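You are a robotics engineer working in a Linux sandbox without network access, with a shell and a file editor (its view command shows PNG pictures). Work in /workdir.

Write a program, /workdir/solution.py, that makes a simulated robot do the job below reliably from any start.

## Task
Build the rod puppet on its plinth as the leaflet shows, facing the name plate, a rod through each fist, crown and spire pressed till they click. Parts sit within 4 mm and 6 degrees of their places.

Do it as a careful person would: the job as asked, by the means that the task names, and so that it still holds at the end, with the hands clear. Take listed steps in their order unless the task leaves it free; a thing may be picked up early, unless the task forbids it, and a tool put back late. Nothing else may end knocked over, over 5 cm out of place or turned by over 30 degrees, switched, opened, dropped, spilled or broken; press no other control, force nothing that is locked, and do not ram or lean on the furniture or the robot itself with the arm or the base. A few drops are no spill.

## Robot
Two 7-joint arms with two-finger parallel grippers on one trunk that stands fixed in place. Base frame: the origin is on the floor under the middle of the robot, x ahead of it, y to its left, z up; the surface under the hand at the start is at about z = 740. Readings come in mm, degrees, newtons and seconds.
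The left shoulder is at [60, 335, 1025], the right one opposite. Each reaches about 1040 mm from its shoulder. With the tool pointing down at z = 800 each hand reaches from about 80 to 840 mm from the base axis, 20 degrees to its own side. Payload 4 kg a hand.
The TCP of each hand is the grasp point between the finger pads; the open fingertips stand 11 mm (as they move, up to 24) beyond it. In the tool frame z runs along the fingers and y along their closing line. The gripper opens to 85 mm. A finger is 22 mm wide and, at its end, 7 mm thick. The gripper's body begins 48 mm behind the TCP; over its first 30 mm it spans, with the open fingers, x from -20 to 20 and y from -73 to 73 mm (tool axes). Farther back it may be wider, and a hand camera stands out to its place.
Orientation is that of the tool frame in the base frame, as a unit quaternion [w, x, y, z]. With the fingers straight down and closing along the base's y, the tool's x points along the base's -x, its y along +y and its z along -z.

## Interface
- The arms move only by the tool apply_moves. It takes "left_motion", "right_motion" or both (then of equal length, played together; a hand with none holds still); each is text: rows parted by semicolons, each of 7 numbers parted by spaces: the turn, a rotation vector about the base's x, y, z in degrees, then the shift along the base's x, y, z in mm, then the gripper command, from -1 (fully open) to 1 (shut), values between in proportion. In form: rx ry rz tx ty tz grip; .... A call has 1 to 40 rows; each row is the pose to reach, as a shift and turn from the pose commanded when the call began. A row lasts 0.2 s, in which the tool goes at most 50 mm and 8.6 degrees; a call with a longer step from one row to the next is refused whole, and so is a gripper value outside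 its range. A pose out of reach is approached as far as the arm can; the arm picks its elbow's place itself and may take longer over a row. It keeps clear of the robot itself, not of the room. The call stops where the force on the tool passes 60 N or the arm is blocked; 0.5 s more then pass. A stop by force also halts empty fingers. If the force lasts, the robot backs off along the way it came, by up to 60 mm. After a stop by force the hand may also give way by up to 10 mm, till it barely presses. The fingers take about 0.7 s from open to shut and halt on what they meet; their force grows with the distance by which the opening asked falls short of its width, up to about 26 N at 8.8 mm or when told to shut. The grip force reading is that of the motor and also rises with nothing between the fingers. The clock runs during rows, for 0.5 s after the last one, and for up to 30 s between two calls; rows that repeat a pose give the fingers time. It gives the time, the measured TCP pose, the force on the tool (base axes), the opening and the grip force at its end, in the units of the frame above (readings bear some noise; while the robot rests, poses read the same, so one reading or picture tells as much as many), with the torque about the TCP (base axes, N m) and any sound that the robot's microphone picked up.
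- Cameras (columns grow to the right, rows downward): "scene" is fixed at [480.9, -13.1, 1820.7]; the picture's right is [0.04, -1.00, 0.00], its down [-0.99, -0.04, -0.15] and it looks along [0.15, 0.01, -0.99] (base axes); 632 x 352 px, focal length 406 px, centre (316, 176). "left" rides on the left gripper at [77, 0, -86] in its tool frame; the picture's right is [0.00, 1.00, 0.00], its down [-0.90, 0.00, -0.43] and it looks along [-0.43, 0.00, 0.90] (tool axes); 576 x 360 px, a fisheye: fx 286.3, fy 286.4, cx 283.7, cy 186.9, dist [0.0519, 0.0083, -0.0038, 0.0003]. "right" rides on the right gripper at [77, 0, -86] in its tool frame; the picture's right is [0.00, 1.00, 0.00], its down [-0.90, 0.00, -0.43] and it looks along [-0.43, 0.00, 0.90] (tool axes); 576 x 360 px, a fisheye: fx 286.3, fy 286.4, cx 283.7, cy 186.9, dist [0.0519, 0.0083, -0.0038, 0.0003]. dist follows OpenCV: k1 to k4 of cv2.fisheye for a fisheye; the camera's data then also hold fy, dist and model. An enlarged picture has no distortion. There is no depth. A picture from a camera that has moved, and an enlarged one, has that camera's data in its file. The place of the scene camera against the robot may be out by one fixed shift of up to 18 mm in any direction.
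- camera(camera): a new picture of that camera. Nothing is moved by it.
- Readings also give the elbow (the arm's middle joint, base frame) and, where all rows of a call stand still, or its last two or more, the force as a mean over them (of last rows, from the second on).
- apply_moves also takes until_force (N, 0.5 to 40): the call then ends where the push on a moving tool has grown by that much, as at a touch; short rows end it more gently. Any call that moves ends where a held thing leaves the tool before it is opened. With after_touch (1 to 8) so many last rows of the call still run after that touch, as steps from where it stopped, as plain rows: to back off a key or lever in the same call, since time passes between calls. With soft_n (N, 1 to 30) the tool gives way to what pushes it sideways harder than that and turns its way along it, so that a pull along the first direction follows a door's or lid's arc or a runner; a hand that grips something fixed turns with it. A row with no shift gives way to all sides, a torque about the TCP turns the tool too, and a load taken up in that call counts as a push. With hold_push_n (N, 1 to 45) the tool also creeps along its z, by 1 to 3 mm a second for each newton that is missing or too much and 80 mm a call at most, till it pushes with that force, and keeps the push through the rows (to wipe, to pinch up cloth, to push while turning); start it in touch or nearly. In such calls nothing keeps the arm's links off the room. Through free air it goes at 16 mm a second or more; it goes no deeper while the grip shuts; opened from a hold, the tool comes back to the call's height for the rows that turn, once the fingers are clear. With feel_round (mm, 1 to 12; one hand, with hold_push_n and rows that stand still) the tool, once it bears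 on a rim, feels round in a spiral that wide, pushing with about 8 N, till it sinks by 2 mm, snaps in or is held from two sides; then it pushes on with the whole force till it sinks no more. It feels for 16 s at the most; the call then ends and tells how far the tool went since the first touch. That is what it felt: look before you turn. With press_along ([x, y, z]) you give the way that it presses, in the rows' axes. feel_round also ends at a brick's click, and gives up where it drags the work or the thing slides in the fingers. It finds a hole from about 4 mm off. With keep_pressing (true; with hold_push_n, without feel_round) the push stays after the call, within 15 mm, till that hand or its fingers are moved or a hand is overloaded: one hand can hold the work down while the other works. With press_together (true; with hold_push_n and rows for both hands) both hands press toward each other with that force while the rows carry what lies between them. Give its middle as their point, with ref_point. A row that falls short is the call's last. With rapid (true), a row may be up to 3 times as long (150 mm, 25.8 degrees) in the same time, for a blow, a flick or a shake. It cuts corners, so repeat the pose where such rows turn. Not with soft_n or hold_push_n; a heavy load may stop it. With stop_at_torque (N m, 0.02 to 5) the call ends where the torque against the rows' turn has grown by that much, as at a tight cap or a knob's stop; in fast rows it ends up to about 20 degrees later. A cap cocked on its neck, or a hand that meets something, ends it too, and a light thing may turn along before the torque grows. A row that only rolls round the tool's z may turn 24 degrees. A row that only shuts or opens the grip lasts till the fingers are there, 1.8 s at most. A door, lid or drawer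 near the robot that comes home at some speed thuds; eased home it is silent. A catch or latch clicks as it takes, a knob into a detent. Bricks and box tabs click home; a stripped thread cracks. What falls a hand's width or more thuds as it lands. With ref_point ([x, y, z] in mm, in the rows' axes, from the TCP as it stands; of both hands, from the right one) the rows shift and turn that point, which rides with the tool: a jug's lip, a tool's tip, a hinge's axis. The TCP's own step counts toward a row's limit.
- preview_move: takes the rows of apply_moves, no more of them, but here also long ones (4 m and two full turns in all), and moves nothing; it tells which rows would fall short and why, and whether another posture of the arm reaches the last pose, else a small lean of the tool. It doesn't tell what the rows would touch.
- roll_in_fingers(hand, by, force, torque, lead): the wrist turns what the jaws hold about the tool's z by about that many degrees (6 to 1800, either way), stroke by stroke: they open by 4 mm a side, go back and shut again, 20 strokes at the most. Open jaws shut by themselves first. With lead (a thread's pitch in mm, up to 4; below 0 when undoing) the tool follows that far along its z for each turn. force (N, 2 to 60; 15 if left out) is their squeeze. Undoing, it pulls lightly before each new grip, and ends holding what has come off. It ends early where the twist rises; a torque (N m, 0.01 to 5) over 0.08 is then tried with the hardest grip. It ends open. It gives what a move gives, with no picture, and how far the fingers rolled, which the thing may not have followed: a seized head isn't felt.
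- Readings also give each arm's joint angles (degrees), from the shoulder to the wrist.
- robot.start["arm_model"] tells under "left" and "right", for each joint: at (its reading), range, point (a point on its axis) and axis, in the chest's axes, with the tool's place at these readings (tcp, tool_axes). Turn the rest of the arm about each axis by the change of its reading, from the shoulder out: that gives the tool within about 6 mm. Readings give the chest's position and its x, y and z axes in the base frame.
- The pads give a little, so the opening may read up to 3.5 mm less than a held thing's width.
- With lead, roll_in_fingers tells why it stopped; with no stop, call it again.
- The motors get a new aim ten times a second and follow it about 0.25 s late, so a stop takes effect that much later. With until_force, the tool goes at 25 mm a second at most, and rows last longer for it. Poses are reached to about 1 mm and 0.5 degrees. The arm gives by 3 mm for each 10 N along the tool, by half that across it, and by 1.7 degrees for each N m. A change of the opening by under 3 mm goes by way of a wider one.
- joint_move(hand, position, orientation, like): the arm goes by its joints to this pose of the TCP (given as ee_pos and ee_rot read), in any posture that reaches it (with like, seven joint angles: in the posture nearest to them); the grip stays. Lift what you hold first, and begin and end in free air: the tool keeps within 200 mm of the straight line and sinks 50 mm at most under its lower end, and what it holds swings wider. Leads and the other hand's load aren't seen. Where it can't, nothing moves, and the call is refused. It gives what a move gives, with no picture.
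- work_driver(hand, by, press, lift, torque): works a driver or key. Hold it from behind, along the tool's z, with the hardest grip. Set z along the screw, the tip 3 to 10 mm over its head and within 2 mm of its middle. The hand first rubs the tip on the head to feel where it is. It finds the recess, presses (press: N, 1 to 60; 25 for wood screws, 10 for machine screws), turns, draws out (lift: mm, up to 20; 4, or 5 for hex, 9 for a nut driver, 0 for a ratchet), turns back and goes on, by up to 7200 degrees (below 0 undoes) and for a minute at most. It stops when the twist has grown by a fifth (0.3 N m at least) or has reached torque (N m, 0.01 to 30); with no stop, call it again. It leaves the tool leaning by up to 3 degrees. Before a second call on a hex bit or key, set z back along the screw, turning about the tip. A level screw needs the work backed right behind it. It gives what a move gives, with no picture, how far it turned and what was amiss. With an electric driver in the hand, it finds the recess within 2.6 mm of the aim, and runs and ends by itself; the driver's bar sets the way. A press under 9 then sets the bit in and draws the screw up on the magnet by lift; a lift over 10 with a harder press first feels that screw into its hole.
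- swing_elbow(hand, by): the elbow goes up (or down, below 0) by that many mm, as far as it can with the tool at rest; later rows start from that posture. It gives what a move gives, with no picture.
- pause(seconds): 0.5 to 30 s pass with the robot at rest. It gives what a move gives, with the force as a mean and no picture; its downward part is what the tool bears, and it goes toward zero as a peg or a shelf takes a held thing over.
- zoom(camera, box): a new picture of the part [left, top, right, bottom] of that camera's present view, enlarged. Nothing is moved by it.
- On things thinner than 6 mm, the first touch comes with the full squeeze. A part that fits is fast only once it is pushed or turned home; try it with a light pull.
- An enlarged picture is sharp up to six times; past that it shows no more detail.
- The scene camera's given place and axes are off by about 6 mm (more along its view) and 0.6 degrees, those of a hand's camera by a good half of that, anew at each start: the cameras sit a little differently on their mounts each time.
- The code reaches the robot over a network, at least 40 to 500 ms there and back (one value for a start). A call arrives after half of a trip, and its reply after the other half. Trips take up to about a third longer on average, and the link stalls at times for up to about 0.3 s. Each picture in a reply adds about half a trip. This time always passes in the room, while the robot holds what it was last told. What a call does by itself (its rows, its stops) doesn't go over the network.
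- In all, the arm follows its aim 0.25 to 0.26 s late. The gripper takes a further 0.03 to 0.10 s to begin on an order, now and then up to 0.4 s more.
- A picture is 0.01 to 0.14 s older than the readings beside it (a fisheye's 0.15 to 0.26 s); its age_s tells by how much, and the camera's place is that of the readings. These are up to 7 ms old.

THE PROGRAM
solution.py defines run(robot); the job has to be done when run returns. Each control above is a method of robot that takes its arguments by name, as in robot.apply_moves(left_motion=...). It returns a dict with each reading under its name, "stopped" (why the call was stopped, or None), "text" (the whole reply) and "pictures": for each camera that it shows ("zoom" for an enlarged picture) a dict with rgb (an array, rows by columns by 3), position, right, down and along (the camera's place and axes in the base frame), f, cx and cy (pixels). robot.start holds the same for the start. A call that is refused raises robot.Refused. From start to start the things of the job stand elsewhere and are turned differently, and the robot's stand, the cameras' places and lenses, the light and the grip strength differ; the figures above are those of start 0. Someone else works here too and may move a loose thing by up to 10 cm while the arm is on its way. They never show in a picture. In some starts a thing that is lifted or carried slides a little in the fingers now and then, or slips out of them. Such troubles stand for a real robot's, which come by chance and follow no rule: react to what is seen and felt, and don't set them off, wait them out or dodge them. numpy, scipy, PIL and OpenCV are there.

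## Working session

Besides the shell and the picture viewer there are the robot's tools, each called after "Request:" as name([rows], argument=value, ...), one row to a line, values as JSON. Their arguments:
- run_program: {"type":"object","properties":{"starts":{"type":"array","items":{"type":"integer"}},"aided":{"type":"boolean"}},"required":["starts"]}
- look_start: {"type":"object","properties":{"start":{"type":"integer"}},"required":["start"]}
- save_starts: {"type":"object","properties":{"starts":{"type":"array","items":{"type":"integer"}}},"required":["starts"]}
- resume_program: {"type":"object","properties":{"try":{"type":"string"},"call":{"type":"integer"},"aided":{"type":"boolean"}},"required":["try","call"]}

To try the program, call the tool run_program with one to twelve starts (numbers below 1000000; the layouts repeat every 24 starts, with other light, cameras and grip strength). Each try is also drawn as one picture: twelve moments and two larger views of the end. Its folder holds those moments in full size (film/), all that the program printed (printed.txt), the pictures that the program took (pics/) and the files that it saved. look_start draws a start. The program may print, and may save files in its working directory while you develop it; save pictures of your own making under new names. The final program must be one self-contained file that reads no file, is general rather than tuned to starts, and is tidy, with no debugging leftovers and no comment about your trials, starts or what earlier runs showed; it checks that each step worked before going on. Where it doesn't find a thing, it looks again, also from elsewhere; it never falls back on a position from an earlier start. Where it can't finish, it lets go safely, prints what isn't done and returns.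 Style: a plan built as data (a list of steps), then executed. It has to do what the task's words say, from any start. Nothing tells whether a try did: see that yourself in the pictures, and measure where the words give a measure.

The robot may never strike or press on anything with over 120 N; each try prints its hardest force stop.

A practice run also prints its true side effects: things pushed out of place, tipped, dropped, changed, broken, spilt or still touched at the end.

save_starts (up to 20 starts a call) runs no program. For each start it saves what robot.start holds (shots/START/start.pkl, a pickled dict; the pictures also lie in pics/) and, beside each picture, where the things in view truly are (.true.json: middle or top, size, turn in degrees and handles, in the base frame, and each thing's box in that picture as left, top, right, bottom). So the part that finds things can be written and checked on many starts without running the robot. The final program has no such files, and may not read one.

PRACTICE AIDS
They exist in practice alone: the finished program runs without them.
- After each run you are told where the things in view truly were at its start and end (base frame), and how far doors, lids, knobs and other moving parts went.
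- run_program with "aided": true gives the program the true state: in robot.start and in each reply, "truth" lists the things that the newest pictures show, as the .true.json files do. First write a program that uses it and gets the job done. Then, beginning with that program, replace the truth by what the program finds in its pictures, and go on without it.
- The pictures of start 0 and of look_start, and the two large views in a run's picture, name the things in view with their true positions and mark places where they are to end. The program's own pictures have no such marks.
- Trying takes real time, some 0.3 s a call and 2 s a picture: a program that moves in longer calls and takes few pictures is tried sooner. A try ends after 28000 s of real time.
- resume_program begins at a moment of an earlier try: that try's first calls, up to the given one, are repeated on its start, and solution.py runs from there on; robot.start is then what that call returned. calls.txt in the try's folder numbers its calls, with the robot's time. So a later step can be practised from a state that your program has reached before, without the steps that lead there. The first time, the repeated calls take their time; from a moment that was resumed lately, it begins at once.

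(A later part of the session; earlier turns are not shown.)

```bash
cd /workdir; cat src/40_vision.py
```

```text
# ------------------------------------------------------------------------------------------ vision

@dataclass(eq=False)
class Body:
    """A thing in the room; its pose is None while it isn't known.  Its riders are fitted with it as one."""
    name: str
    shape: Shape
    pose: np.ndarray = None
    riders: tuple = ()

    @property
    def group(self):
        return [self, *self.riders]

    @property
    def centre(self):
        return place(self.pose, self.shape.centre)

    def distance(self, points):
        return self.shape.distance((points - self.pose[:3, 3]) @ self.pose[:3, :3])


def camera_pose(picture):
    R = np.stack([picture["right"], picture["down"], picture["along"]], 1)
    return pose(picture["position"], Rotation.from_matrix(R).as_matrix())


def to_pixels(lens, eye, points):
    """Pixel indices of points in a camera with this lens at this pose."""
    T = inv(eye).astype(points.dtype)
    x, y, z = T[:3, :3] @ points.reshape(-1, 3).T + T[:3, 3:]
    if lens.get("model") == "fisheye":
        r = np.sqrt(x * x + y * y + 1e-12)
        t = np.arctan2(r, z)
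        k1, k2, k3, k4 = map(float, lens["dist"])
        s = np.minimum(t, 1.5) ** 2
        scale = t * (1 + s * (k1 + s * (k2 + s * (k3 + s * k4)))) / r
    else:
        scale = 1 / np.maximum(z, 1e-3)
    return np.stack([lens["cx"] - 0.5 + lens["f"] * x * scale,
                     lens["cy"] - 0.5 + lens.get("fy", lens["f"]) * y * scale], -1).reshape(*points.shape[:-1], 2)


# Each colour as a line from its lit to its shaded look: log red/green, log green/blue and log
# brightness, all against those of the table top.
PALETTE = [(BLUE, (0, 0, 0.2), (0.03, 0.03, -0.7)), (WOOD, (0.26, 0.37, 0.55), (0.33, 0.5, -0.4)),
           (RED, (0.55, 0.11, 0.35), (1.0, 0.16, -0.2)), (RED, (0.9, 0.12, -0.9), (1.35, 0.25, -0.3)),
           (GOLD, (0.31, 0.62, 0.45), (0.42, 1.3, 0)), (GOLD, (0.38, 0.8, -0.4), (0.5, 1.3, -0.5)),
           (GREEN, (-0.08, 0.22, -0.1), (-0.28, 0.4, -0.6)), (GREEN, (-0.18, 0.35, -0.8), (0.12, 0.56, -0.9)),
           (WHITE, (0.16, 0.17, 0.75), (0.27, 0.35, -0.15)), (BLACK, (0.17, 0.12, -0.45), (0.22, 0.2, -1.4)),
           (BROWN, (0.48, 0.3, 0), (0.64, 0.6, -0.4)), (BROWN, (0.55, 0.35, -0.7), (0.7, 0.55, -1.1)),
           (CANE, (0.28, 0.48, 0.4), (0.37, 0.7, -0.5))]


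def tone(rgb):
    r, g, b = np.moveaxis(np.log(np.asarray(rgb, np.float32) + 8), -1, 0)
    return np.stack([r - g, g - b, (r + g + b) / 3], -1)


def colour_table(table_tone):
    """For every rgb // 4, the colours that it may be under the light that gives the table this tone."""
    scale = np.array([0.05, 0.07, 0.3], np.float32)
    tones = tone(np.indices((64,) * 3).reshape(3, -1).T * 4 + 1.5) / scale
    misses = []
    for _, lit, shaded in PALETTE:
        logs = (table_tone + np.linspace(lit, shaded, 30)) @ [[2 / 3, -1 / 3, -1 / 3], [1 / 3, 1 / 3, -2 / 3], [1, 1, 1]]
        looks = tone(np.minimum(np.exp(logs) - 8, 254)) / scale
        misses.append(np.sqrt(abs(np.sum(tones ** 2, 1) + np.min(np.sum(looks ** 2, 1)[:, None] - 2 * looks @ tones.T, 0))))
    likely = np.array(misses) < np.minimum(np.min(misses, 0) + 0.7, 5)
    bits = np.array([colour for colour, _, _ in PALETTE], np.uint16)[:, None]
    return (np.bitwise_or.reduce(likely * bits) | np.uint16(SEEN)).reshape(64, 64, 64)


class View:
    """A picture with its camera and the spheres of the robot that stood in its way."""

    def __init__(self, picture, camera, screens):
        self.lens, self.rgb, self.camera = picture, picture["rgb"], camera
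        self.size = np.array(self.rgb.shape[1::-1])
        self.given = camera_pose(picture)
        self.pose = self.given @ camera.correction
        corner = max(angle(self.ray(pixel), self.ray(self.size / 2)) for pixel in (SQUARE + 1) * self.size / 2) + 8
        rays = screens[:, :3] - self.eye
        spans = np.degrees(np.arcsin(np.minimum(screens[:, 3] / norm(rays, axis=1), 1)))
        self.screens = screens[angle(rays, self.ray(self.size / 2)) < corner + spans]

    @property
    def eye(self):
        return self.pose[:3, 3]

    def ray(self, pixel):
        """The rough direction in which a pixel looks."""
        offset = (np.asarray(pixel) - [self.lens["cx"], self.lens["cy"]]) / self.lens["f"]
        depth = norm(offset) / np.tan(norm(offset) + 1e-9) if self.lens.get("model") == "fisheye" else 1
        return self.pose[:3, :3] @ unit([*offset, depth + 1e-9])

    def project(self, points):
        return to_pixels(self.lens, self.pose, points)

    def holds(self, pixels, border=0):
        inside = (pixels >= border) & (pixels <= self.size - 1 - border)
        return inside[..., 0] & inside[..., 1]

    def table_tones(self):
        spots = np.stack(np.meshgrid(np.arange(520, 880, 12), np.arange(-520, 450, 12), TABLE_Z), -1).reshape(-1, 3)
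        pixels = np.rint(self.project(spots)).astype(int)
        columns, rows = pixels[self.holds(pixels)].T
        return tone(self.rgb[rows, columns])

    @cached_property
    def colours(self):
        """The colours that each pixel may be; 0 where the robot covers it."""
        r, g, b = np.moveaxis(cv2.GaussianBlur(self.rgb, (0, 0), 0.7) // 4, -1, 0)
        colours = self.camera.colour_table[r, g, b]
        for x, y, z, radius in self.screens:
            ray = np.array([x, y, z]) - self.eye
            if angle(ray, self.pose[:3, 2]) + math.degrees(radius / norm(ray)) < 80:
                rim = self.project(np.array([x, y, z]) + 1.1 * radius * CIRCLE[::4] @ axes_from(ray, [0.6, 0.48, 0.64]).T[:2])
                cv2.fillConvexPoly(colours, np.rint(rim).astype(np.int32), 0)
        return colours

    def colours_without(self, bodies):
        """The pixels' colours, but 0 where one of these bodies accounts for them.  Wood counts as
        table, as other things may lie on it; the printed leaflet may show any colour."""
        covered = np.zeros(self.colours.shape, np.uint16)
        for body in bodies:
            for rings, colours in body.shape.solids:
                corners = place(body.pose, rings.reshape(-1, 3))
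                own = SEEN if body.shape is LEAFLET else int(np.bitwise_or.reduce(colours, None))
                if body.shape is LEAFLET:
                    corners = place(body.pose, LEAFLET.cloud)
                corners = corners[angle(corners - self.eye, self.pose[:3, 2]) < 70]
                if len(corners) > 2:
                    hull = cv2.convexHull(np.rint(self.project(corners)).astype(np.int32))
                    x, y, width, height = cv2.boundingRect(hull)
                    patch = covered[max(y - 3, 0):max(y + height + 3, 0), max(x - 3, 0):max(x + width + 3, 0)]
                    if patch.size:
                        solid, hull = np.zeros_like(patch), hull - [max(x - 3, 0), max(y - 3, 0)]
                        patch |= cv2.polylines(cv2.fillConvexPoly(solid, hull, own), [hull], True, own, 4)
        wooden = covered & (WOOD | BROWN)
        as_table = self.colours & ~wooden | np.uint16(BLUE) * (self.colours & wooden > 0)
        return as_table * (self.colours & (covered ^ wooden) == 0)


def sample(image, pixels):
    """The image's values at the nearest pixels; 0 outside."""
    flat = np.clip(pixels, -9, 2000).astype(np.float32).reshape(-1, pixels.shape[-2], 2)
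    return np.concatenate([cv2.remap(image, flat[i:i + 30000], None, cv2.INTER_NEAREST)
                           for i in range(0, len(flat), 30000)]).reshape(pixels.shape[:-1])


def hidden(points, eye, bodies, screens, graze=0.1):
    """Which of the points a body or a sphere (x, y, z, radius) hides from the eye."""
    rays, length = unit(eye - points), norm(eye - points, axis=1)
    covered = np.zeros(len(points), bool)
    if len(screens):
        centres = screens[:, :3] - eye
        along = -rays @ centres.T
        covered = np.any((np.sum(centres ** 2, 1) - along ** 2 < screens[:, 3] ** 2)
                         & (along > 0) & (along < length[:, None] + 0.5 * screens[:, 3]), 1)
    for body in bodies:
        centre, reach = body.centre - eye, body.shape.radius + graze
        along = length + rays @ centre
        live = np.flatnonzero(~covered & (along > -reach) & (centre @ centre - (rays @ centre) ** 2 < reach ** 2))
        gone = np.maximum(along[live] - reach, 0)
        while len(live):
            free = body.distance(points[live] + gone[:, None] * rays[live])
            hit = free < graze
            covered[live[hit]] = True
            gone = gone + np.maximum(free, 0.7 * body.shape.cell)
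            on = ~hit & (gone < np.minimum(along[live] + reach, length[live]))
            live, gone = live[on], gone[on]
    return covered


def outline(body, view, bodies, count=350):
    """Points on the edges of a body that show in a view, their outward normals across the line of
    sight, their colours, and the length of edge that each stands for."""
    middle, run, n1, n2, line, colour = body.shape.edges
    sight = unit(place(inv(body.pose), view.eye) - middle)
    a, b = np.einsum("ij,ij->i", n1, sight), np.einsum("ij,ij->i", n2, sight)
    rim = a * b < 0
    pick = np.flatnonzero(rim | line & (np.minimum(a, b) > 0.02))
    pick = pick[view.holds(view.project(place(body.pose, middle[pick])), 4)]
    if len(pick) < 5:
        return (), (), (), 0
    length = np.cumsum(norm(np.cross(run[pick], sight[pick]), axis=1))
    pick = pick[np.unique(np.searchsorted(length, (np.arange(count) + 0.5) * length[-1] / count))]
    outward = unit(n1[pick] + n2[pick])
    across = unit(np.cross(run[pick], sight[pick]))
    across *= np.where(np.sum(across * outward, 1) < 0, -1, 1)[:, None]
    off = np.where(rim[pick, None], across, outward + 0.5 * sight[pick]) * 1.5 * body.shape.cell
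    seen = pick[keep := ~hidden(place(body.pose, middle[pick] + off), view.eye, bodies, view.screens)]
    return (place(body.pose, middle[seen]), across[keep] @ body.pose[:3, :3].T,
            np.where(rim[seen], colour[seen], 0), length[-1] / len(pick))


GAMMA = 1.8
LIGHT = (np.arange(256, dtype=np.float32) / 255) ** GAMMA


def smooth(rows, width):
    return cv2.GaussianBlur(rows, (2 * math.ceil(2.5 * width) + 1, 1), width, borderType=cv2.BORDER_REPLICATE)


class Probe:
    """The edge strengths of a picture along short lines across a body's outline."""
    SAMPLES = 81

    def __init__(self, body, view, bodies, reach):
        self.points, self.normals, colours, self.piece = outline(body, view, bodies)
        if not len(self.points):
            return
        self.pixels, self.rim = view.project(self.points), colours > 0
        self.across = view.project(self.points + self.normals) - self.pixels
        run = unit(view.project(self.points + np.cross(self.normals, unit(view.eye - self.points))) - self.pixels)
        pixel = 1 / np.median(norm(self.across, axis=1))
        self.blur = max(0.15, 0.8 * pixel)
        self.offsets = np.linspace(-1, 1, self.SAMPLES) * (max(reach, 4 * self.blur) + 3 * self.blur)
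        self.step = self.offsets[1] - self.offsets[0]
        lines = self.pixels[:, None] + self.offsets[:, None] * self.across[:, None]
        light = sum(LIGHT[cv2.remap(view.rgb, (lines + k * run[:, None]).astype(np.float32), None, cv2.INTER_LINEAR,
                                    borderMode=cv2.BORDER_REPLICATE)] for k in (-2.2, -0.7, 0.7, 2.2)) / 4
        width = max(1.2 * pixel / self.step, 0.8)
        slope = np.gradient(smooth(light, width), axis=1) * 2.5 * math.hypot(width, 0.9 * pixel / self.step)
        r, g, b = np.moveaxis(slope / (GAMMA * (smooth(light, 4 * width) + 0.05)), -1, 0)
        self.slope = np.sqrt(((r + g + b) / 3) ** 2 + 0.45 * ((r - g) ** 2 + (g - b) ** 2 + (b - r) ** 2))
        self.strength = self.slope / (self.slope + 0.12)
        own = (sample(view.colours, lines) & colours[:, None] > 0).astype(np.float32)
        span = max(1, round(1.5 * self.blur / self.step))
        own = np.pad(ndimage.uniform_filter1d(own, 2 * span + 1, axis=1), ((0, 0), (2 * span, 2 * span)), "edge")
        within, without = own[:, :self.SAMPLES], own[:, -self.SAMPLES:]
        self.fitting = np.where(colours[:, None] > 0, 0.25 + 0.75 * within * (1 - 0.5 * without), 0.7)

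    def levers(self, about):
        """How far each point moves along its normal for a shift (mm) and a turn (degrees)."""
        return np.c_[self.normals, np.radians(np.cross(self.points - about, self.normals))]

    def peaks(self, width):
        """For each line the offset and strength of the likeliest edge."""
        s = self.slope
        is_peak = (s[:, 1:-1] >= s[:, :-2]) & (s[:, 1:-1] > s[:, 2:])
        merit = is_peak * (self.strength * self.fitting)[:, 1:-1] / (1 + (self.offsets[1:-1] / width) ** 2)
        rows, k = np.arange(len(s)), merit.argmax(1) + 1
        a, b, c = s[rows, k - 1], s[rows, k], s[rows, k + 1]
        offset = self.offsets[k] + self.step * np.clip((a - c) / (2 * np.minimum(a - 2 * b + c, -1e-9)), -1, 1)
        trust = np.clip((b - 0.025) / 0.1, 0, 1) * np.minimum(1.6 * self.fitting[rows, k], 1)
        return offset, trust * is_peak[rows, k - 1]


@dataclass
class Fit:
    """How well a fitted body matches the pictures: the share of its outline that lies on edges, the
    length of outline in sight, and the information on its shift and turn about its centre.  'errors'
    are its rows of a square root of the covariance of all that was fitted together."""
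    match: float
    length: float
    information: np.ndarray
    errors: np.ndarray
    centre: np.ndarray

    def errors_at(self, point):
        return self.errors[:3] + lever(point - self.centre) @ self.errors[3:]


def lever(arm):
    """The matrix that tells how a small turn moves the end of an arm."""
    return np.radians(np.cross(np.eye(3), arm)).T


def nudged(T, change, about):
    return shifted(turned(T, change[3:], about), change[:3])


def nudge(movers, change, about):
    for mover in movers:
        mover.pose = nudged(mover.pose, change, about)


def spread(shift, turn, axes=np.eye(3), arm=np.zeros(3)):
    """A square root of the covariance of a shift and a turn whose deviations lie along these axes,
    for a centre that lies at the end of an arm from the pivot."""
    return np.block([[axes * shift, lever(arm) @ axes * turn], [np.zeros((3, 3)), axes * turn]])


def coarse_fit(bodies, views, everything, root, rng):
    """The shift and turn within a spread by which the bodies' outlines gather the most edge, and how much."""
    shape = bodies[0].shape
    reach = float(np.clip(2.5 * (norm(root[:3], 2) + 0.012 * shape.radius * norm(root[3:], 2)), 2, 6 + 6 * shape.cell))
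    probes = [p for body in bodies for view in views if len((p := Probe(body, view, everything, reach)).points)]
    if not probes:
        return np.zeros(6), 0.0
    levers = np.vstack([p.levers(bodies[0].centre) / p.step for p in probes]) @ root
    strength = np.vstack([p.strength * p.fitting for p in probes])
    strength -= strength.mean(1, keepdims=True)
    strength[:, [0, -1]] = 0
    rows = np.arange(len(levers))[::max(1, len(levers) // 300)]
    tries = rng.normal(size=(1500, 6)) * rng.uniform(0.1, 1.2, (1500, 1))
    for blur, jitter in ((4, 0.35), (3, 0.2), (2, 0.1), (1, 0.05), (0.7, 0)):
        columns = np.clip(tries @ levers[rows].T + Probe.SAMPLES / 2, 0, Probe.SAMPLES - 1).astype(int)
        soft = smooth(ndimage.maximum_filter1d(strength[rows], int(blur + 1), axis=1), blur)
        score = soft[np.arange(len(rows)), columns].mean(1) - 0.002 * np.sum(tries ** 2, 1)
        best = tries[np.argsort(-score)[:25]]
        tries = np.vstack([best, np.repeat(best, 30, 0) + jitter * rng.normal(size=(750, 6))])
    return root @ best[0], score.max()


class Station:
    """The views that a camera took from one place, and the load that was in its hand."""

    def __init__(self, views, bodies):
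        load = views[0].camera.hand.load
        self.views, self.loads = views, [b for b in bodies if load and b.name == load.name]
        self.group = self.views + self.loads

    @property
    def centre(self):
        return self.views[0].eye

    @classmethod
    def all_of(cls, views, bodies):
        groups = {}
        for view in views:
            groups.setdefault(next((first for first in groups if norm(first.eye - view.eye) < 2), view), []).append(view)
        return [cls(group, bodies) for group in groups.values()]


def fit(spreads, views, others=(), play=0.5):
    """Fits the poses of bodies, each within its spread, to the edges in the views.  Every camera may be out of
    place by about the play, together with its hand's load, and every outline may be swollen by about the blur.
    If a load is among the bodies, all end where they are as seen from its hand."""
    bodies, rng = list(spreads), np.random.default_rng(0)
    members = [member for body in bodies for member in body.group]
    everything = [*members, *(b for b in others if b not in members)]
    stations, starts = Station.all_of(views, bodies), [view.pose for view in views]
    roots = {**spreads, **{station: spread(play, 0.14 * play) for station in stations}}
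    own = dict(zip(roots, np.eye(6 * len(roots)).reshape(len(roots), 6, -1)))
    holders = {load: station for station in stations for load in station.loads}
    drift = np.zeros(6 * len(roots))

    def move(mover, change):
        nudge(mover.group, change, mover.centre)
        drift[:] += change @ own[mover]

    def motion(body):
        """How a body moves with all the unknowns."""
        holder = holders.get(body)
        return own[body] + (spread(1, 1, arm=body.centre - holder.centre) @ own[holder] if holder else 0)

    for share, mover in itertools.product((1, 0.35), sorted(roots, key=lambda mover: mover in holders)):
        if mover in spreads:
            move(mover, coarse_fit(mover.group, views, everything, roots[mover] * share, rng)[0])
        elif play > 1 and (marks := [b for b in members if b not in mover.loads]):
            root = spread([play, play, 0], 0, axes_from(marks[0].centre - mover.centre, [0.6, 0.48, 0.64]))
            move(mover, -coarse_fit(marks, mover.views, everything, root * share, rng)[0])
    prior = sum(own[mover].T @ np.linalg.inv(root @ root.T) @ own[mover] for mover, root in roots.items())
    for width in (1.0, 0.6, 0.4, 0.3):
        H, g, tally = prior.copy(), -prior @ drift, {body: np.zeros(2) for body in bodies}
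        for body, station in itertools.product(bodies, stations):
            for member, view in itertools.product(body.group, station.views):
                probe = Probe(member, view, everything, 3 * width)
                if len(probe.points):
                    tolerance = max(width, 1.5 * probe.blur)
                    offset, trust = probe.peaks(tolerance)
                    J = probe.levers(body.centre) @ motion(body) - probe.levers(station.centre) @ own[station]
                    weight = trust / (1 + (offset / tolerance) ** 2) ** 2 * probe.piece / 6 / probe.blur ** 2
                    swell, firmness = weight * probe.rim, weight @ probe.rim + probe.blur ** -2
                    H += J.T @ (J * weight[:, None]) - np.outer(swell @ J, swell @ J) / firmness
                    g += J.T @ (offset * weight) - (swell @ J) * (swell @ offset) / firmness
                    tally[body] += probe.piece * np.array([trust @ (abs(offset) < 0.3 + 1.5 * probe.blur), len(trust)])
        for mover, change in zip(roots, np.linalg.solve(H, g).reshape(-1, 6)):
            move(mover, change)
    for station in holders.values():
        back = starts[views.index(station.views[0])] @ inv(station.views[0].pose)
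        for member in members:
            member.pose = back @ member.pose
    for view, start in zip(views, starts):
        view.pose = start
    errors = np.linalg.cholesky(np.linalg.inv(H))
    return {body: Fit(on_edges / max(length, 1e-9), length, own[body] @ H @ own[body].T, motion(body) @ errors, body.centre)
            for body, (on_edges, length) in tally.items()}


def calibrate(body, sightings):
    """Sets the cameras' corrections and the pose of a level body so that they agree best with
    sightings, each a view and the pose and fit that the body had in that view alone."""
    cameras = list(dict.fromkeys(view.camera for view, _, _ in sightings))
    sigmas = np.r_[100, 100, 1.5, 0.1, 0.1, 30, np.tile(np.repeat([4, 0.5], 3), len(cameras))]
    prior = np.r_[0, 0, TABLE_Z - body.shape.low[2] - body.pose[2, 3], swing(body.pose[:3, 2], Z), np.concatenate(
        [np.r_[-c.correction[:3, 3], -rotvec(c.correction[:3, :3])] for c in cameras])]
    rows = []
    for view, seen, found in sightings:
        J, R, sight = np.zeros((6, len(sigmas))), view.pose[:3, :3], body.centre - view.eye
        k = 6 + 6 * cameras.index(view.camera)
        J[:, :6], J[:, k:k + 6] = np.eye(6), -spread(1, 1, R, sight)
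        miss = np.r_[place(seen, body.shape.centre) - body.centre, rotvec(seen[:3, :3] @ body.pose[:3, :3].T)]
        bias = spread(norm(sight) * np.array([5e-4, 5e-4, 3e-3]), [0.4, 0.4, 0.06], axes_from(sight, R[:, 1]))
        rows.append((J, miss, np.linalg.inv(np.linalg.inv(found.information) + bias @ bias.T)))
    change, trust = None, np.ones(len(rows))
    for _ in range(6):
        H = np.diag(sigmas ** -2.0) + sum(t * J.T @ W @ J for t, (J, _, W) in zip(trust, rows))
        change = np.linalg.solve(H, prior / sigmas ** 2 + sum(t * J.T @ W @ miss for t, (J, miss, W) in zip(trust, rows)))
        trust = np.array([1 / (1 + (J @ change - miss) @ W @ (J @ change - miss) / 12) for J, miss, W in rows])
    body.pose = nudged(body.pose, change[:6], body.centre)
    for camera, own in zip(cameras, change[6:].reshape(-1, 6)):
        camera.correction = camera.correction @ pose(own[:3], rot(own[3:]))
```

```bash
cd /workdir; cat src/60_scene.py src/55_hand.py
```

```text
# ------------------------------------------------------------------------------------------- scene

WORK_AREA = np.array([660, -70, 760.0])
UNSEEN = Shape([block(750, -50, 330, 560, TABLE_Z, 990, WOOD), block(1000, -100, 150, 330, TABLE_Z, 1130, WOOD)], cell=15)
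FOUND, SEEN_WELL, GONE = 0.45, 0.55, -0.55

# How a load may slip: drops, each with a turn about the tool's axes, and the spread of shift and turn round each.
SLIPS = [(list(itertools.product((0, 10, 20, 30), [0], (0, -18, 18, -36, 36), [0])), [4, 1, 4], [2, 6, 2]),
         (list(itertools.product([0], (0, -17, 17, -34, 34), [0], (0, -17, 17, -34, 34))), [2, 1.5, 2], [7, 7, 7])]


def box_round(point, half, height=40):
    return point + np.array(list(itertools.product((-half, half), (-half, half), (-height / 2, height / 2))))


def extent(*bodies, margin=8):
    return np.vstack([place(body.pose, body.shape.cloud) + side * margin for body in bodies for side in (-1, 1)])


def standing(shape):
    """How far a thing that stands upright may be from a first guess."""
    return spread([2 * shape.cell, 2 * shape.cell, 1], [0.3, 0.3, 2])


def on_table(T):
    return pose([*T[:2, 3], TABLE_Z], rot(swing(T[:3, 2], Z)) @ T[:3, :3])


def overlaps(shape, T, bodies):
    points = place(T, shape.surface[0][:100])
    return any(np.mean(body.distance(points) < 2) > 0.4 for body in bodies)


class Scene:
    """Both hands, and all that their cameras have shown of the things on the table."""

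    def __init__(self, robot, parts):
        self.parts = parts
        self.plinth, self.leaflet = Body("plinth", PLINTH), Body("leaflet", LEAFLET)
        self.trays = [Body("limb tray", LIMB_TRAY), Body("body tray", BODY_TRAY)]
        self.unseen = Body("what hasn't been seen", UNSEEN, np.eye(4))
        self.things = [self.plinth, self.leaflet, *self.trays, *parts]
        self.built, self.table, self.surveys = [], None, 0
        self.hands = [Hand(robot, side, self.things + [self.unseen]) for side in ("left", "right")]
        self.hands[0].other, self.hands[1].other = self.hands[::-1]

    @property
    def known(self):
        return [b for b in self.things if b.pose is not None]

    @property
    def loose(self):
        return [b for b in self.known if b in self.parts and b not in self.built + [hand.load for hand in self.hands]]

    def pictures(self, *boxes):
        """New views from both hands, enlarged to hold each of these sets of points."""
        self.hands[0].rest()
        return [view for box in boxes for hand in self.hands if (view := hand.camera.view(box))]

    def riders(self, tray):
        """The parts that a tray carries."""
        return [b for b in self.loose if b.centre[2] > TABLE_Z + TRAY_HEIGHT + 3
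                and np.all(abs(place(inv(tray.pose), b.centre))[:2] < tray.shape.high[:2])]

    def locate(self, spreads, views):
        """Fits bodies to views, and notes how the loads among them sit in the fingers.  A body that
        matches poorly stays where it was thought to be."""
        before = {body: body.pose for body in self.known}
        fits = fit(spreads, views, self.known, play=1.5)
        for body in spreads:
            for member in body.group if fits[body].match < FOUND else ():
                member.pose = before[member]
        for hand in self.hands:
            if hand.load in spreads:
                hand.hold = inv(hand.tool) @ hand.load.pose
        return fits

    def seek_load(self, hand, views):
        """Finds a load anew that may have slid down between the pads or swung about them, or else twisted."""
        part, axes, rng = hand.load, hand.tool[:3, :3], np.random.default_rng(0)
        others = [b for b in self.known if b is not part]
        evidence = Evidence(views, others, self.table)
        pivot = place(hand.tool, np.vstack([hand.pinched(part.shape, part.pose), 10 * Z]).mean(0))
        down = axes[:, 1] * axes[2, 1] - Z
        best = evidence.weigh(part, [part.pose], spread([2, 0.5, 2], [1, 3, 1], axes, part.centre - pivot), 1.5)
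        for moves, shifts, turns in SLIPS:
            root, scored = spread(shifts, turns, axes, part.centre - pivot), []
            for drop, *turn in moves:
                trial = Body(part.name, part.shape, shifted(turned(part.pose, axes @ turn, pivot), down * drop))
                change, score = coarse_fit([trial], views, [trial, *others], root, rng)
                scored.append((score, nudged(trial.pose, change, trial.centre)))
            poses = [T for _, T in sorted(scored, key=lambda pair: -pair[0]) if hand.spans(part.shape, T)][:3]
            slid = evidence.weigh(part, poses, root / 2, 1.5)
            if slid.quality > best.quality and hand.spans(part.shape, slid.pose):
                way = norm(place(slid.pose - part.pose, part.shape.landmarks), axis=1).mean()
                if slid.quality > best.quality + min(0.02 + 0.004 * way, 0.09):
                    best, part.pose, hand.hold = slid, slid.pose, inv(hand.tool) @ slid.pose
            if best.match > 0.76:
                return

    def missed(self, views, bodies):
        """Those of the bodies whose places these views show empty."""
        def gone(body):
            evidence = Evidence(showing(views, body, 5), [b for b in self.known if b is not body])
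            trial = Body(body.name, body.shape, body.pose)
            return (evidence.agreement(body.shape, body.pose[None])[0] < GONE
                    and fit({trial: standing(body.shape)}, evidence.views, evidence.known)[trial].match < 0.7)

        return [body for body in bodies if gone(body)]

    def park(self, hand, avoid=None):
        """Takes a hand up to its own side of the table."""
        poses = hand.viewpoints(WORK_AREA + 330 * hand.chain.outward * Y,
                                heading(np.array([-12, 10, -35]) * hand.chain.outward, -52), [440, 520])
        hand.go(poses[:, None], margin=20, avoid=avoid)

    def park_both(self):
        """Parks both hands, in whichever order they get past each other."""
        for hand in self.hands + self.hands[:1]:
            with contextlib.suppress(NoWay):
                self.park(hand)

    def go(self, hand, ways, costs, margin=MARGIN, avoid=None):
        """Takes a hand to the start of the cheapest way; a free other hand makes room if need be."""
        try:
            return hand.go(ways, costs, margin, avoid)
        except NoWay:
            if hand.other.load:
                raise
        self.park(hand.other)
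        return hand.go(ways, costs, margin, avoid)

    @staticmethod
    def _pictures(hand, *boxes):
        hand.rest()
        return [view for box in boxes if (view := hand.camera.view(box))]

    def visit(self, hand, point, azimuth, elevation, *boxes, distance=440):
        """Views from about this direction, whole (None) or enlarged; none if it is out of reach."""
        azimuth, elevation = azimuth * hand.chain.outward + 17 * math.sin(2 * self.surveys), elevation + self.surveys
        turns = np.array([0, -10, 10, -25, 25])
        poses = hand.viewpoints(point, heading(azimuth + turns, elevation), [distance, distance + 40])
        try:
            hand.go(poses[:, None], np.repeat(abs(turns) / 25, len(poses) // len(turns)), margin=10)
        except NoWay:
            return []
        return self._pictures(hand, *boxes)

    def survey(self, seats_in_use=()):
        """Looks at the whole table, from other places each time, and finds every loose thing anew."""
        middle, views = box_round(WORK_AREA, 170), []
        sides = {hand: WORK_AREA + 300 * hand.chain.outward * Y for hand in self.hands}
        for hand in self.hands:
            views += self.visit(hand, sides[hand], -12, -52, None)
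        for hand in self.hands:
            views += self.visit(hand, WORK_AREA, -60, -55, None, middle)
            views += self.visit(hand, WORK_AREA, 0, -84, None, middle, box_round(sides[hand], 170))
            views += self.visit(hand, WORK_AREA, 5, -48, None, middle)
            views += self.visit(hand, sides[hand], -12, -52, box_round(sides[hand], 190))
        self.surveys += 1
        if self.table is None:
            for hand in self.hands:
                hand.camera.balance(views)
            self.table = Evidence(views, []).table_sides()
        self.built = [part for part in self.built if part.pose is not None]
        loose = [part for part in self.parts if part not in self.built and all(part is not h.load for h in self.hands)]
        before = {body: body.pose for body in self.things}
        seen_before = [(body.shape, body.pose) for body in self.known]
        seats = {part: inv(self.plinth.pose) @ part.pose for part in self.built}
        for body in (self.plinth, self.leaflet, *self.trays, *loose, *seats):
            body.pose = None
        self._find([self.plinth], views, seen_before, 4 if self.unseen.pose is not None else 0.5)
        if self.plinth.pose is None:
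            for body in self.things:
                body.pose = before[body]
            raise Lost("the plinth wasn't found")
        for part, seat in seats.items():
            part.pose = self.plinth.pose @ seat
        for part in self.missed(views, [b for b in self.built if b.shape is not CENTRE_ROD or len(self.built) < 3]):
            self.built.remove(part)
            loose.append(part)
            part.pose = None
        if self.unseen.pose is not None:
            self._calibrate(views, (4, 1.5))
        self._find([self.leaflet, *self.trays], views, seen_before)
        for tray in self.trays:
            if tray.pose is not None and any(HOMES.get(part.shape, [None])[0] is tray.shape for part in loose):
                hand = max(self.hands, key=lambda h: h.chain.outward * tray.centre[1])
                for azimuth, elevation in ((0, -80), (30, -55), (-45, -55)):
                    views += self.visit(hand, tray.centre, azimuth, elevation, box_round(tray.centre, 150))
        homes = [(shape, tray.pose @ pose(home)) for shape, (holder, places) in HOMES.items() for home in places
                 for tray in self.trays if tray.shape is holder and tray.pose is not None]
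        self._find(loose, views, seen_before + homes + [(shape, self.plinth.pose @ seat) for shape, seat in seats_in_use])
        for body in (self.leaflet, *self.trays):
            if body.pose is None and self.unseen.pose is not None:
                raise Lost(f"the {body.name} wasn't found")
            if body.pose is None:
                body.pose = before[body]
        if self.unseen.pose is not None:
            self.unseen.pose = None
            self._calibrate(views + self._close_ups(), (2.5, 1))

    def _close_ups(self):
        """Near views of the plinth from both hands, each turned another way."""
        views, top = [], place(self.plinth.pose, PLINTH.cloud)
        for hand in self.hands:
            point = self.plinth.pose[:3, 3]
            views += self.visit(hand, point, 0, -82, top, distance=210)
            with contextlib.suppress(NoWay):
                hand.go(turned(hand.tool, np.outer([100, -100, 70, -70], Z), point)[:, None], [0, 0, 2, 2], margin=15)
                views += self._pictures(hand, top)
            views += self.visit(hand, point, -45, -50, top, distance=220)
            self.park(hand)
        return views

    def _find(self, bodies, views, expected, play=0.5):
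        """Finds bodies, the large ones first: where they are expected, else standing anywhere, else lying anyhow."""
        for searching in (False, True):
            for body in sorted(bodies, key=lambda b: -b.shape.bulk):
                hints = [T for shape, T in expected if shape is body.shape and not overlaps(shape, T, self.known)]
                if body.pose is not None or not (searching or hints):
                    continue
                evidence = Evidence(views, self.known, self.table)
                best = evidence.weigh(body, hints, standing(body.shape), play)
                if searching:
                    best = max(best, self._seek(evidence, body, hints, play))
                if best.sure or searching and best.quality > FOUND:
                    upended = body.shape in (BELT, CENTRE_ROD) and best.pose[2, 2] < 0
                    body.pose = best.pose @ turned(np.eye(4), X * 180 * upended, body.shape.centre)
                    if body in self.trays:
                        body.pose = on_table(body.pose)

    def _seek(self, evidence, body, hints, play):
        """The best place for a body in the parts of the table that show its colours."""
        best, shape = Find(), body.shape
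        upright, lying = evidence.leads(shape, True), evidence.leads(shape, False)
        for _ in range(6):
            best = max(best, self._fit_standing(evidence, body, next(upright, ()), play))
            if body in self.parts and not best.sure:
                poses, hints = [*next(lying, ()), *evidence.climb(shape, np.reshape(hints, (-1, 4, 4)), ANY_WAY)], []
                fallen = evidence.polish(body, evidence.weigh(body, poses, spread(2, 5)), spread(1.5, 4))
                best = fallen if fallen.quality > best.quality + 0.04 else best
            if best.sure or best.quality > (0.6 if body in self.parts else FOUND):
                break
        return best

    def _fit_standing(self, evidence, body, poses, play):
        shape = body.shape
        if body is self.plinth or body in self.trays:
            poses = [*poses[:2], *(turned(T, Z * 180, place(T, shape.centre)) for T in poses[:1])]
        best = evidence.weigh(body, poses, standing(shape), play)
        if body not in self.parts or best.quality > FOUND:
            best = evidence.polish(body, best, standing(shape), play)
        if best.quality and (body is self.plinth or body in self.trays):
            either = best.pose, turned(best.pose, Z * 180, place(best.pose, shape.centre))
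            best = evidence.weigh(body, [max(either, key=lambda T: self._rightness(evidence, shape, T, play))],
                                  standing(shape), play)
        return best

    @staticmethod
    def _rightness(evidence, shape, T, play):
        """How well a board is turned: the plinth shows it by its holes and plate, a tray by its load."""
        board = Body("", shape, T)
        if shape is PLINTH:
            return fit({board: standing(shape)}, showing(evidence.views, board), evidence.known, play)[board].match
        return sum(evidence.agreement(part, T @ pose(places)).sum() for part, (tray, places) in HOMES.items() if tray is shape)

    def _calibrate(self, views, doubts):
        """Corrects the cameras' places so that all views agree on the plinth."""
        others = [b for b in self.known if b is not self.plinth]
        for doubt in doubts:
            sightings = []
            for view in showing(views, self.plinth):
                alone = Body("plinth", PLINTH, self.plinth.pose)
                found = fit({alone: spread([doubt] * 3, [doubt / 4] * 3)}, [view], others)[alone]
                sightings.append((view, alone.pose, found))
< truncated lines 278-319 >
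...one, hand.tool
                lost.pose = None
                raise Lost(f"the {lost.name} slipped out of the fingers")
        return reply

    def rest(self, seconds=0.5):
        return self.call(self.robot.pause, seconds=seconds)

    def pinched(self, shape, T):
        """The points of a shape at this pose that lie between the pads, in the tool's frame."""
        points = place(inv(self.tool) @ T, shape.surface[0][:3000])
        return points[(abs(points[:, 0]) < 12) & (abs(points[:, 2] - finger_end(self.width) + 18) < 19)]

    def spans(self, shape, T):
        """Whether a shape at this pose just fills the gap between the pads."""
        y = self.pinched(shape, T)[:, 1]
        return all(abs(np.max(side * y, initial=-9) - self.width / 2 - 0.8) < 3.5 for side in (-1, 1))

    @property
    def obstacles(self):
        return [b for b in self.things if b.pose is not None and b is not self.load and b is not self.other.load]

    def spheres(self, q=None, tool=None, loaded=True):
        """The spheres of arm, hand and load: as they are now, or in these postures."""
        if q is None:
            q, tool = self.q, self.tool
        own, elbow, wrist = self.chain.forward(q)
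        shares = np.linspace(0, 1, 7)[:, None]
        elbow, wrist = elbow[..., None, :], wrist[..., None, :]
        links = np.concatenate([self.chain.shoulder + shares[1:] * (elbow - self.chain.shoulder),
                                elbow + shares[1:] * (wrist - elbow)], -2)
        links = np.concatenate([links, np.full(links.shape[:-1] + (1,), LINK_RADIUS)], -1)
        carried = gripper(round(min(85, max(self.width, 0))))
        if self.load and loaded:
            cloud = self.load.shape.cloud
            cloud = cloud[::max(1, len(cloud) // 80)]
            carried = np.vstack([carried, np.c_[place(self.hold, cloud), np.full(len(cloud), 2.0)]])
        return np.concatenate([links, moved(own if tool is None else tool, carried)], -2)

    def clearance(self, q, tool=None):
        spheres = self.spheres(q, tool)
        return np.minimum.reduce([clearance(spheres, self.obstacles), apart(spheres, self.other.spheres()),
                                  apart(spheres[..., 6:, :], TRUNK)])

    def reaches(self, ways):
        """Whether the wrist is within the arm's length and well clear of things all along each way."""
        wrists = ways[..., :3, 3] - WRIST_TO_TCP * ways[..., :3, 2]
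        within = np.all(norm(wrists - self.chain.shoulder, axis=-1) < UPPER_LINK + LOWER_LINK - 8, 1)
        within[within] = clearance(wrists[within], self.obstacles, 80.0) > LINK_RADIUS + 16
        return within

    def efforts(self, ways):
        """For each way (a few tool poses) and posture: what it costs, and the joint angles along it."""
        q = self.chain.postures(ways)
        elbow = self.chain.forward(q)[1]
        cost = self.chain.strain(q) + np.tile((SWIVELS - 15) / 70, 2) ** 2
        cost += np.clip(120 - bounds_clearance(elbow), 0, None) / 40
        cost[(bounds_clearance(elbow) < 70) | (elbow[..., 1] * self.chain.outward < 60) | (elbow[..., 2] < 960)] = np.inf
        steps = abs(np.diff(q, axis=1, append=q[:, -1:])).max((1, 3))
        return np.where(steps < 50, cost.max(1), np.inf), np.swapaxes(q, 1, 2)

    def choices(self, ways, costs, margin, avoid=None):
        """The ways whose start is clear by the margin and whose arm is clear all along, the cheapest
        first: their number, and the joint angles and spheres along them."""
        costs = np.where(self.reaches(ways), costs, np.inf)
        rows = np.argsort(costs)[:min(1500, np.isfinite(costs).sum())]
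        if not len(rows):
            return
        effort, q = self.efforts(ways[rows])
        effort = effort + abs(q[:, :, 0] - self.q).max(-1) / 70 + costs[rows, None]
        order = np.argsort(effort, axis=None)[:np.isfinite(effort).sum()]
        failures = np.zeros(len(rows))
        for i, k in zip(*np.unravel_index(order, effort.shape)):
            if failures[i] < 8:
                spheres = self.spheres(q[i, k], ways[rows[i]])
                if (avoid is not None and apart(spheres[:, LINKS:], avoid).min() < 0
                        or clearance(spheres[0, LINKS:], self.obstacles) < margin):
                    failures[i] = np.inf
                elif (clearance(spheres[:, :LINKS], self.obstacles).min() > 15 and apart(spheres[:, 6:], TRUNK).min() > 5
                      and (avoid is None or apart(spheres[:, :LINKS], avoid).min() > 0)):
                    failures[i] += 4
                    yield rows[i], q[i, k], spheres
                else:
                    failures[i] += 1

    def go(self, ways, costs=0.0, margin=MARGIN, avoid=None):
        """Goes to the start of the cheapest way that it can reach, and tells which that is."""
        other = self.other.spheres() + [0, 0, 0, margin]
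        choices = self.choices(ways, costs, margin, other if avoid is None else np.vstack([other, avoid]))
        tried = []
        for i, q, _ in itertools.islice(choices, 6):
            if max(gap(ways[i, 0], self.tool)) < 1.5 or self._travel(ways[i, 0], q[0], *WIDE_BERTH):
                return i
            tried.append((i, q))
        for i, q in tried[:3]:
            if self._travel(ways[i, 0], q[0], *NARROW_BERTH):
                return i
        raise NoWay(f"the {self.side} hand finds no clear way")

    def _travel(self, target, goal, margin, slope):
        """Follows a clear route by the joints, in shorter legs where a long one is refused."""
        for longest in (150, 50, 20):
            route = self._route(goal, margin, slope)
            if route is None:
                return False
            with contextlib.suppress(self.robot.Refused):
                for q in [q for leg in zip(route, route[1:]) for q in self._halts(*leg, longest)][:-1]:
                    self._joint_move(self.chain.forward(q)[0], q)
                self._joint_move(target, goal)
                return True
        return False

    def _halts(self, a, b, longest):
        """Postures on the way from a to b between which the tool goes nearly straight."""
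        way = self.chain.forward(np.linspace(a, b, 20))[0][:, :3, 3]
        if (abs(b - a).max() <= longest and way[:, 2].min() > min(way[0, 2], way[-1, 2]) - 35
                and norm(way - np.linspace(way[0], way[-1], 20), axis=1).max() < 170):
            return [b]
        middle = max(np.linspace(a, b, 11)[4:7], key=lambda q: min(abs(q[5]), 25))
        return self._halts(a, middle, longest) + self._halts(middle, b, longest)

    def _lures(self, q, other, rng):
        """Postures towards which a route may leave its end q: drawn back and up, folded, and scattered."""
        end = self.chain.forward(q)[0]
        options = self.chain.postures(np.array([shifted(end, up * Z - back * end[:3, 2]) for up, back in RETREATS]))
        yield from options[np.arange(len(options)), norm(options - q, axis=-1).argmin(1)]
        while True:
            folded = np.where(rng.random(7) < 0.5, q, other) + rng.normal(size=7) * [20, 0, 20, 0, 10, 10, 10]
            folded[[1, 3]] = rng.uniform([10, 35], [45, 100])
            yield folded
            yield (q + rng.random(7) * (other - q) + rng.normal(size=7) * rng.uniform(8, 35)
                   - rng.random() * np.array([0, 25, 0, 15, 0, 0, 0]))
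            yield q + rng.normal(size=7) * 30

    def _route(self, goal, margin, slope):
        """Postures from here to the goal with straight ways between them, or None.  The ways are clear
        by the margin, and by less towards both ends.  Paths grow from both ends till two of them meet."""
        error = self.tool[:3, 3] - self.chain.forward(self.q)[0][:3, 3]
        ends, rooms = (self.tool, self.chain.forward(goal)[0]), (self.clearance(self.q, self.tool), self.clearance(goal))

        def advance(a, b):
            """The posture b if the way there is clear, else one well short of the obstacle, or None."""
            q = np.linspace(a, b, int(abs((b - a) * SWEEPS).max() / 1.2) + 3)
            tools = shifted(self.chain.forward(q)[0], error * np.exp(-abs(q - self.q).max(1, keepdims=True) / 20))
            need = np.minimum(margin, np.min([room - 2 + slope * norm((tools - end)[:, :3, 3], axis=1)
                                              for end, room in zip(ends, rooms)], 0))
            for k in range(1, len(q), 12):
                blocked = self.clearance(q[k:k + 12], tools[k:k + 12]) < need[k:k + 12]
                if blocked.any():
                    return next(filter(self.chain.steady, q[3:int(0.8 * (k + blocked.argmax()))][::-1]), None)
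            return b

        def grow(paths, target):
            path = min(paths, key=lambda path: norm((path[-1] - target) * SWEEPS))
            if (q := advance(path[-1], target)) is not None:
                paths.append([*path, q])
            return q

        def straightened(path):
            k = next((k for k in range(len(path) - 1, 1, -1) if advance(path[0], path[k]) is path[k]), 1)
            return path[:1] + (straightened(path[k:]) if len(path) > 1 else [])

        if advance(self.q, goal) is goal:
            return [self.q, goal]
        trees = [[self.q]], [[goal]]
        lures = [filter(self.chain.steady, self._lures(*pair, self.rng)) for pair in ((self.q, goal), (goal, self.q))]
        for side in (0, 1) * 130:
            q = grow(trees[side], next(lures[side]))
            if q is not None and grow(trees[1 - side], q) is q:
                return straightened(trees[0][-1] + trees[1][-1][-2::-1])
        return None

    def _joint_move(self, target, q):
        x, y, z, w = Rotation.from_matrix(target[:3, :3]).as_quat().tolist()
        reply = self.call(self.robot.joint_move, hand=self.side, position=target[:3, 3].tolist(),
                          orientation=[w, x, y, z], like=q.tolist())
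        self.aim = self.tool if reply["stopped"] else target
        self.lag = (self.tool - self.aim)[:3, 3] / 2
        if reply["stopped"]:
            raise Trouble(f"the {self.side} arm was stopped: {reply['stopped']}")

    def slide(self, target=None, opening=None, step=30.0, settle=1, **options):
        """Moves the tool along a straight line, so many mm a row, and sets the fingers."""
        start, target = self.aim, self.aim if target is None else target
        self.opening = self.opening if opening is None else float(np.clip(opening, 0, 85))
        distance, turn = gap(target, start)
        count = min(max(1, math.ceil(distance / step), math.ceil(turn / min(6, step))), 40 - settle)
        way = between(start, target, np.minimum(np.arange(1, count + settle + 1) / count, 1))
        rows = np.c_[rotvec(way[:, :3, :3] @ start[:3, :3].T), way[:, :3, 3] - start[:3, 3],
                     np.full(len(way), 1 - self.opening / 42.5)]
        motion = "; ".join(" ".join(f"{v:.3f}" for v in row) for row in rows)
        reply = self.call(self.robot.apply_moves, **{f"{self.side}_motion": motion}, **options)
        self.aim = target
        if "out of reach" in reply["text"]:
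            self.aim = self.tool
            if not reply["stopped"] and gap(self.tool, target)[0] > 6:
                raise NoWay(f"the {self.side} arm falls short")
        elif "on the row's line" in (reply["stopped"] or "") and distance > 0.1:
            done = (self.tool[:3, 3] - start[:3, 3]) @ (target[:3, 3] - start[:3, 3]) / distance ** 2
            self.aim = between(start, target, [np.clip(done, 0, 1)])[0]
        elif reply["stopped"]:
            self.aim = self.tool
        else:
            self.lag = (self.lag + (self.tool - self.aim)[:3, 3]) / 2
        return reply

    def open(self):
        if self.opening < 85 and not self.load:
            self.slide(opening=85)

    def let_go(self, least=0.0):
        """Opens the fingers a little and draws them back along themselves."""
        self.load = None
        self.slide(opening=max(self.width + FINGER_PLAY, least), settle=2)
        self.slide(backed(self.aim, [25])[0], step=4, settle=0, until_force=8)
        self.slide(backed(self.aim, [BACK_OFF - 25])[0], step=15)

    def carry(self, target, **options):
        """Moves the load along a straight line to this pose."""
        wanted = target @ inv(self.hold)
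        return self.slide(pose(wanted[:3, 3] - self.lag, wanted[:3, :3] @ self.tool[:3, :3].T @ self.aim[:3, :3]), **options)

    def viewpoints(self, point, directions, distances, glances=(0,)):
        """Tool poses from which the camera sees a point clear of the fingers: at every roll, and
        looking past it sideways by these angles."""
        directions = np.reshape(directions, (-1, 1, 1, 3))
        rolls = rot(Z * np.arange(0, 360, 30.0)[:, None])[:, None] @ rot(np.outer(glances, Y)) @ rot(X * -14)
        eyes = point - directions * np.reshape(distances, (-1, 1, 1))
        return (pose(eyes, axes_from(directions, np.cross(directions, [0.01, 0, 1])) @ rolls.reshape(-1, 3, 3))
                @ inv(self.camera.mount)).reshape(-1, 4, 4)


class Camera:
    """The camera that rides on a hand."""

    def __init__(self, hand):
        self.hand, self.lens = hand, hand.robot.start["pictures"][hand.side]
        self.mount = inv(hand.tool) @ camera_pose(self.lens)
        self.correction, self.colour_table = np.eye(4), None

    def balance(self, views):
        """Learns the camera's colours from the table top, the bluest of what it shows."""
        tones = np.vstack([v.table_tones() for v in views if v.camera is self])
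        warmth = tones[:, 0] + tones[:, 1]
        self.colour_table = colour_table(np.median(tones[warmth < np.percentile(warmth, 20) + 0.07], 0))

    @property
    def pose(self):
        return self.hand.tool @ self.mount @ self.correction

    def screens(self):
        """The spheres of the robot that may stand in the way."""
        spheres = np.vstack([h.spheres(loaded=False) for h in (self.hand, self.hand.other)])
        return spheres[norm(spheres[:, :3] - self.pose[:3, 3], axis=1) > spheres[:, 3] + 25]

    def view(self, points=None):
        """A new view: of all, or enlarged to hold the points; None if they are out of sight."""
        robot, side = self.hand.robot, self.hand.side
        if points is None:
            return View(robot.camera(camera=side)["pictures"][side], self, self.screens())
        size = np.array(self.lens["rgb"].shape[1::-1])
        pixels = to_pixels(self.lens, self.pose, points)
        if not np.all((pixels > 0) & (pixels < size), 1).any():
            return None
        low, high = np.clip(pixels.min(0) - 4, 0, size), np.clip(pixels.max(0) + 4, 0, size)
        half = np.maximum((high - low) / 2, size[0] / 14)
        middle = np.clip((low + high) / 2, half, size - half)
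        box = np.rint([*middle - half, *middle + half]).astype(int).tolist()
        return View(robot.zoom(camera=side, box=box)["pictures"]["zoom"], self, self.screens())
```

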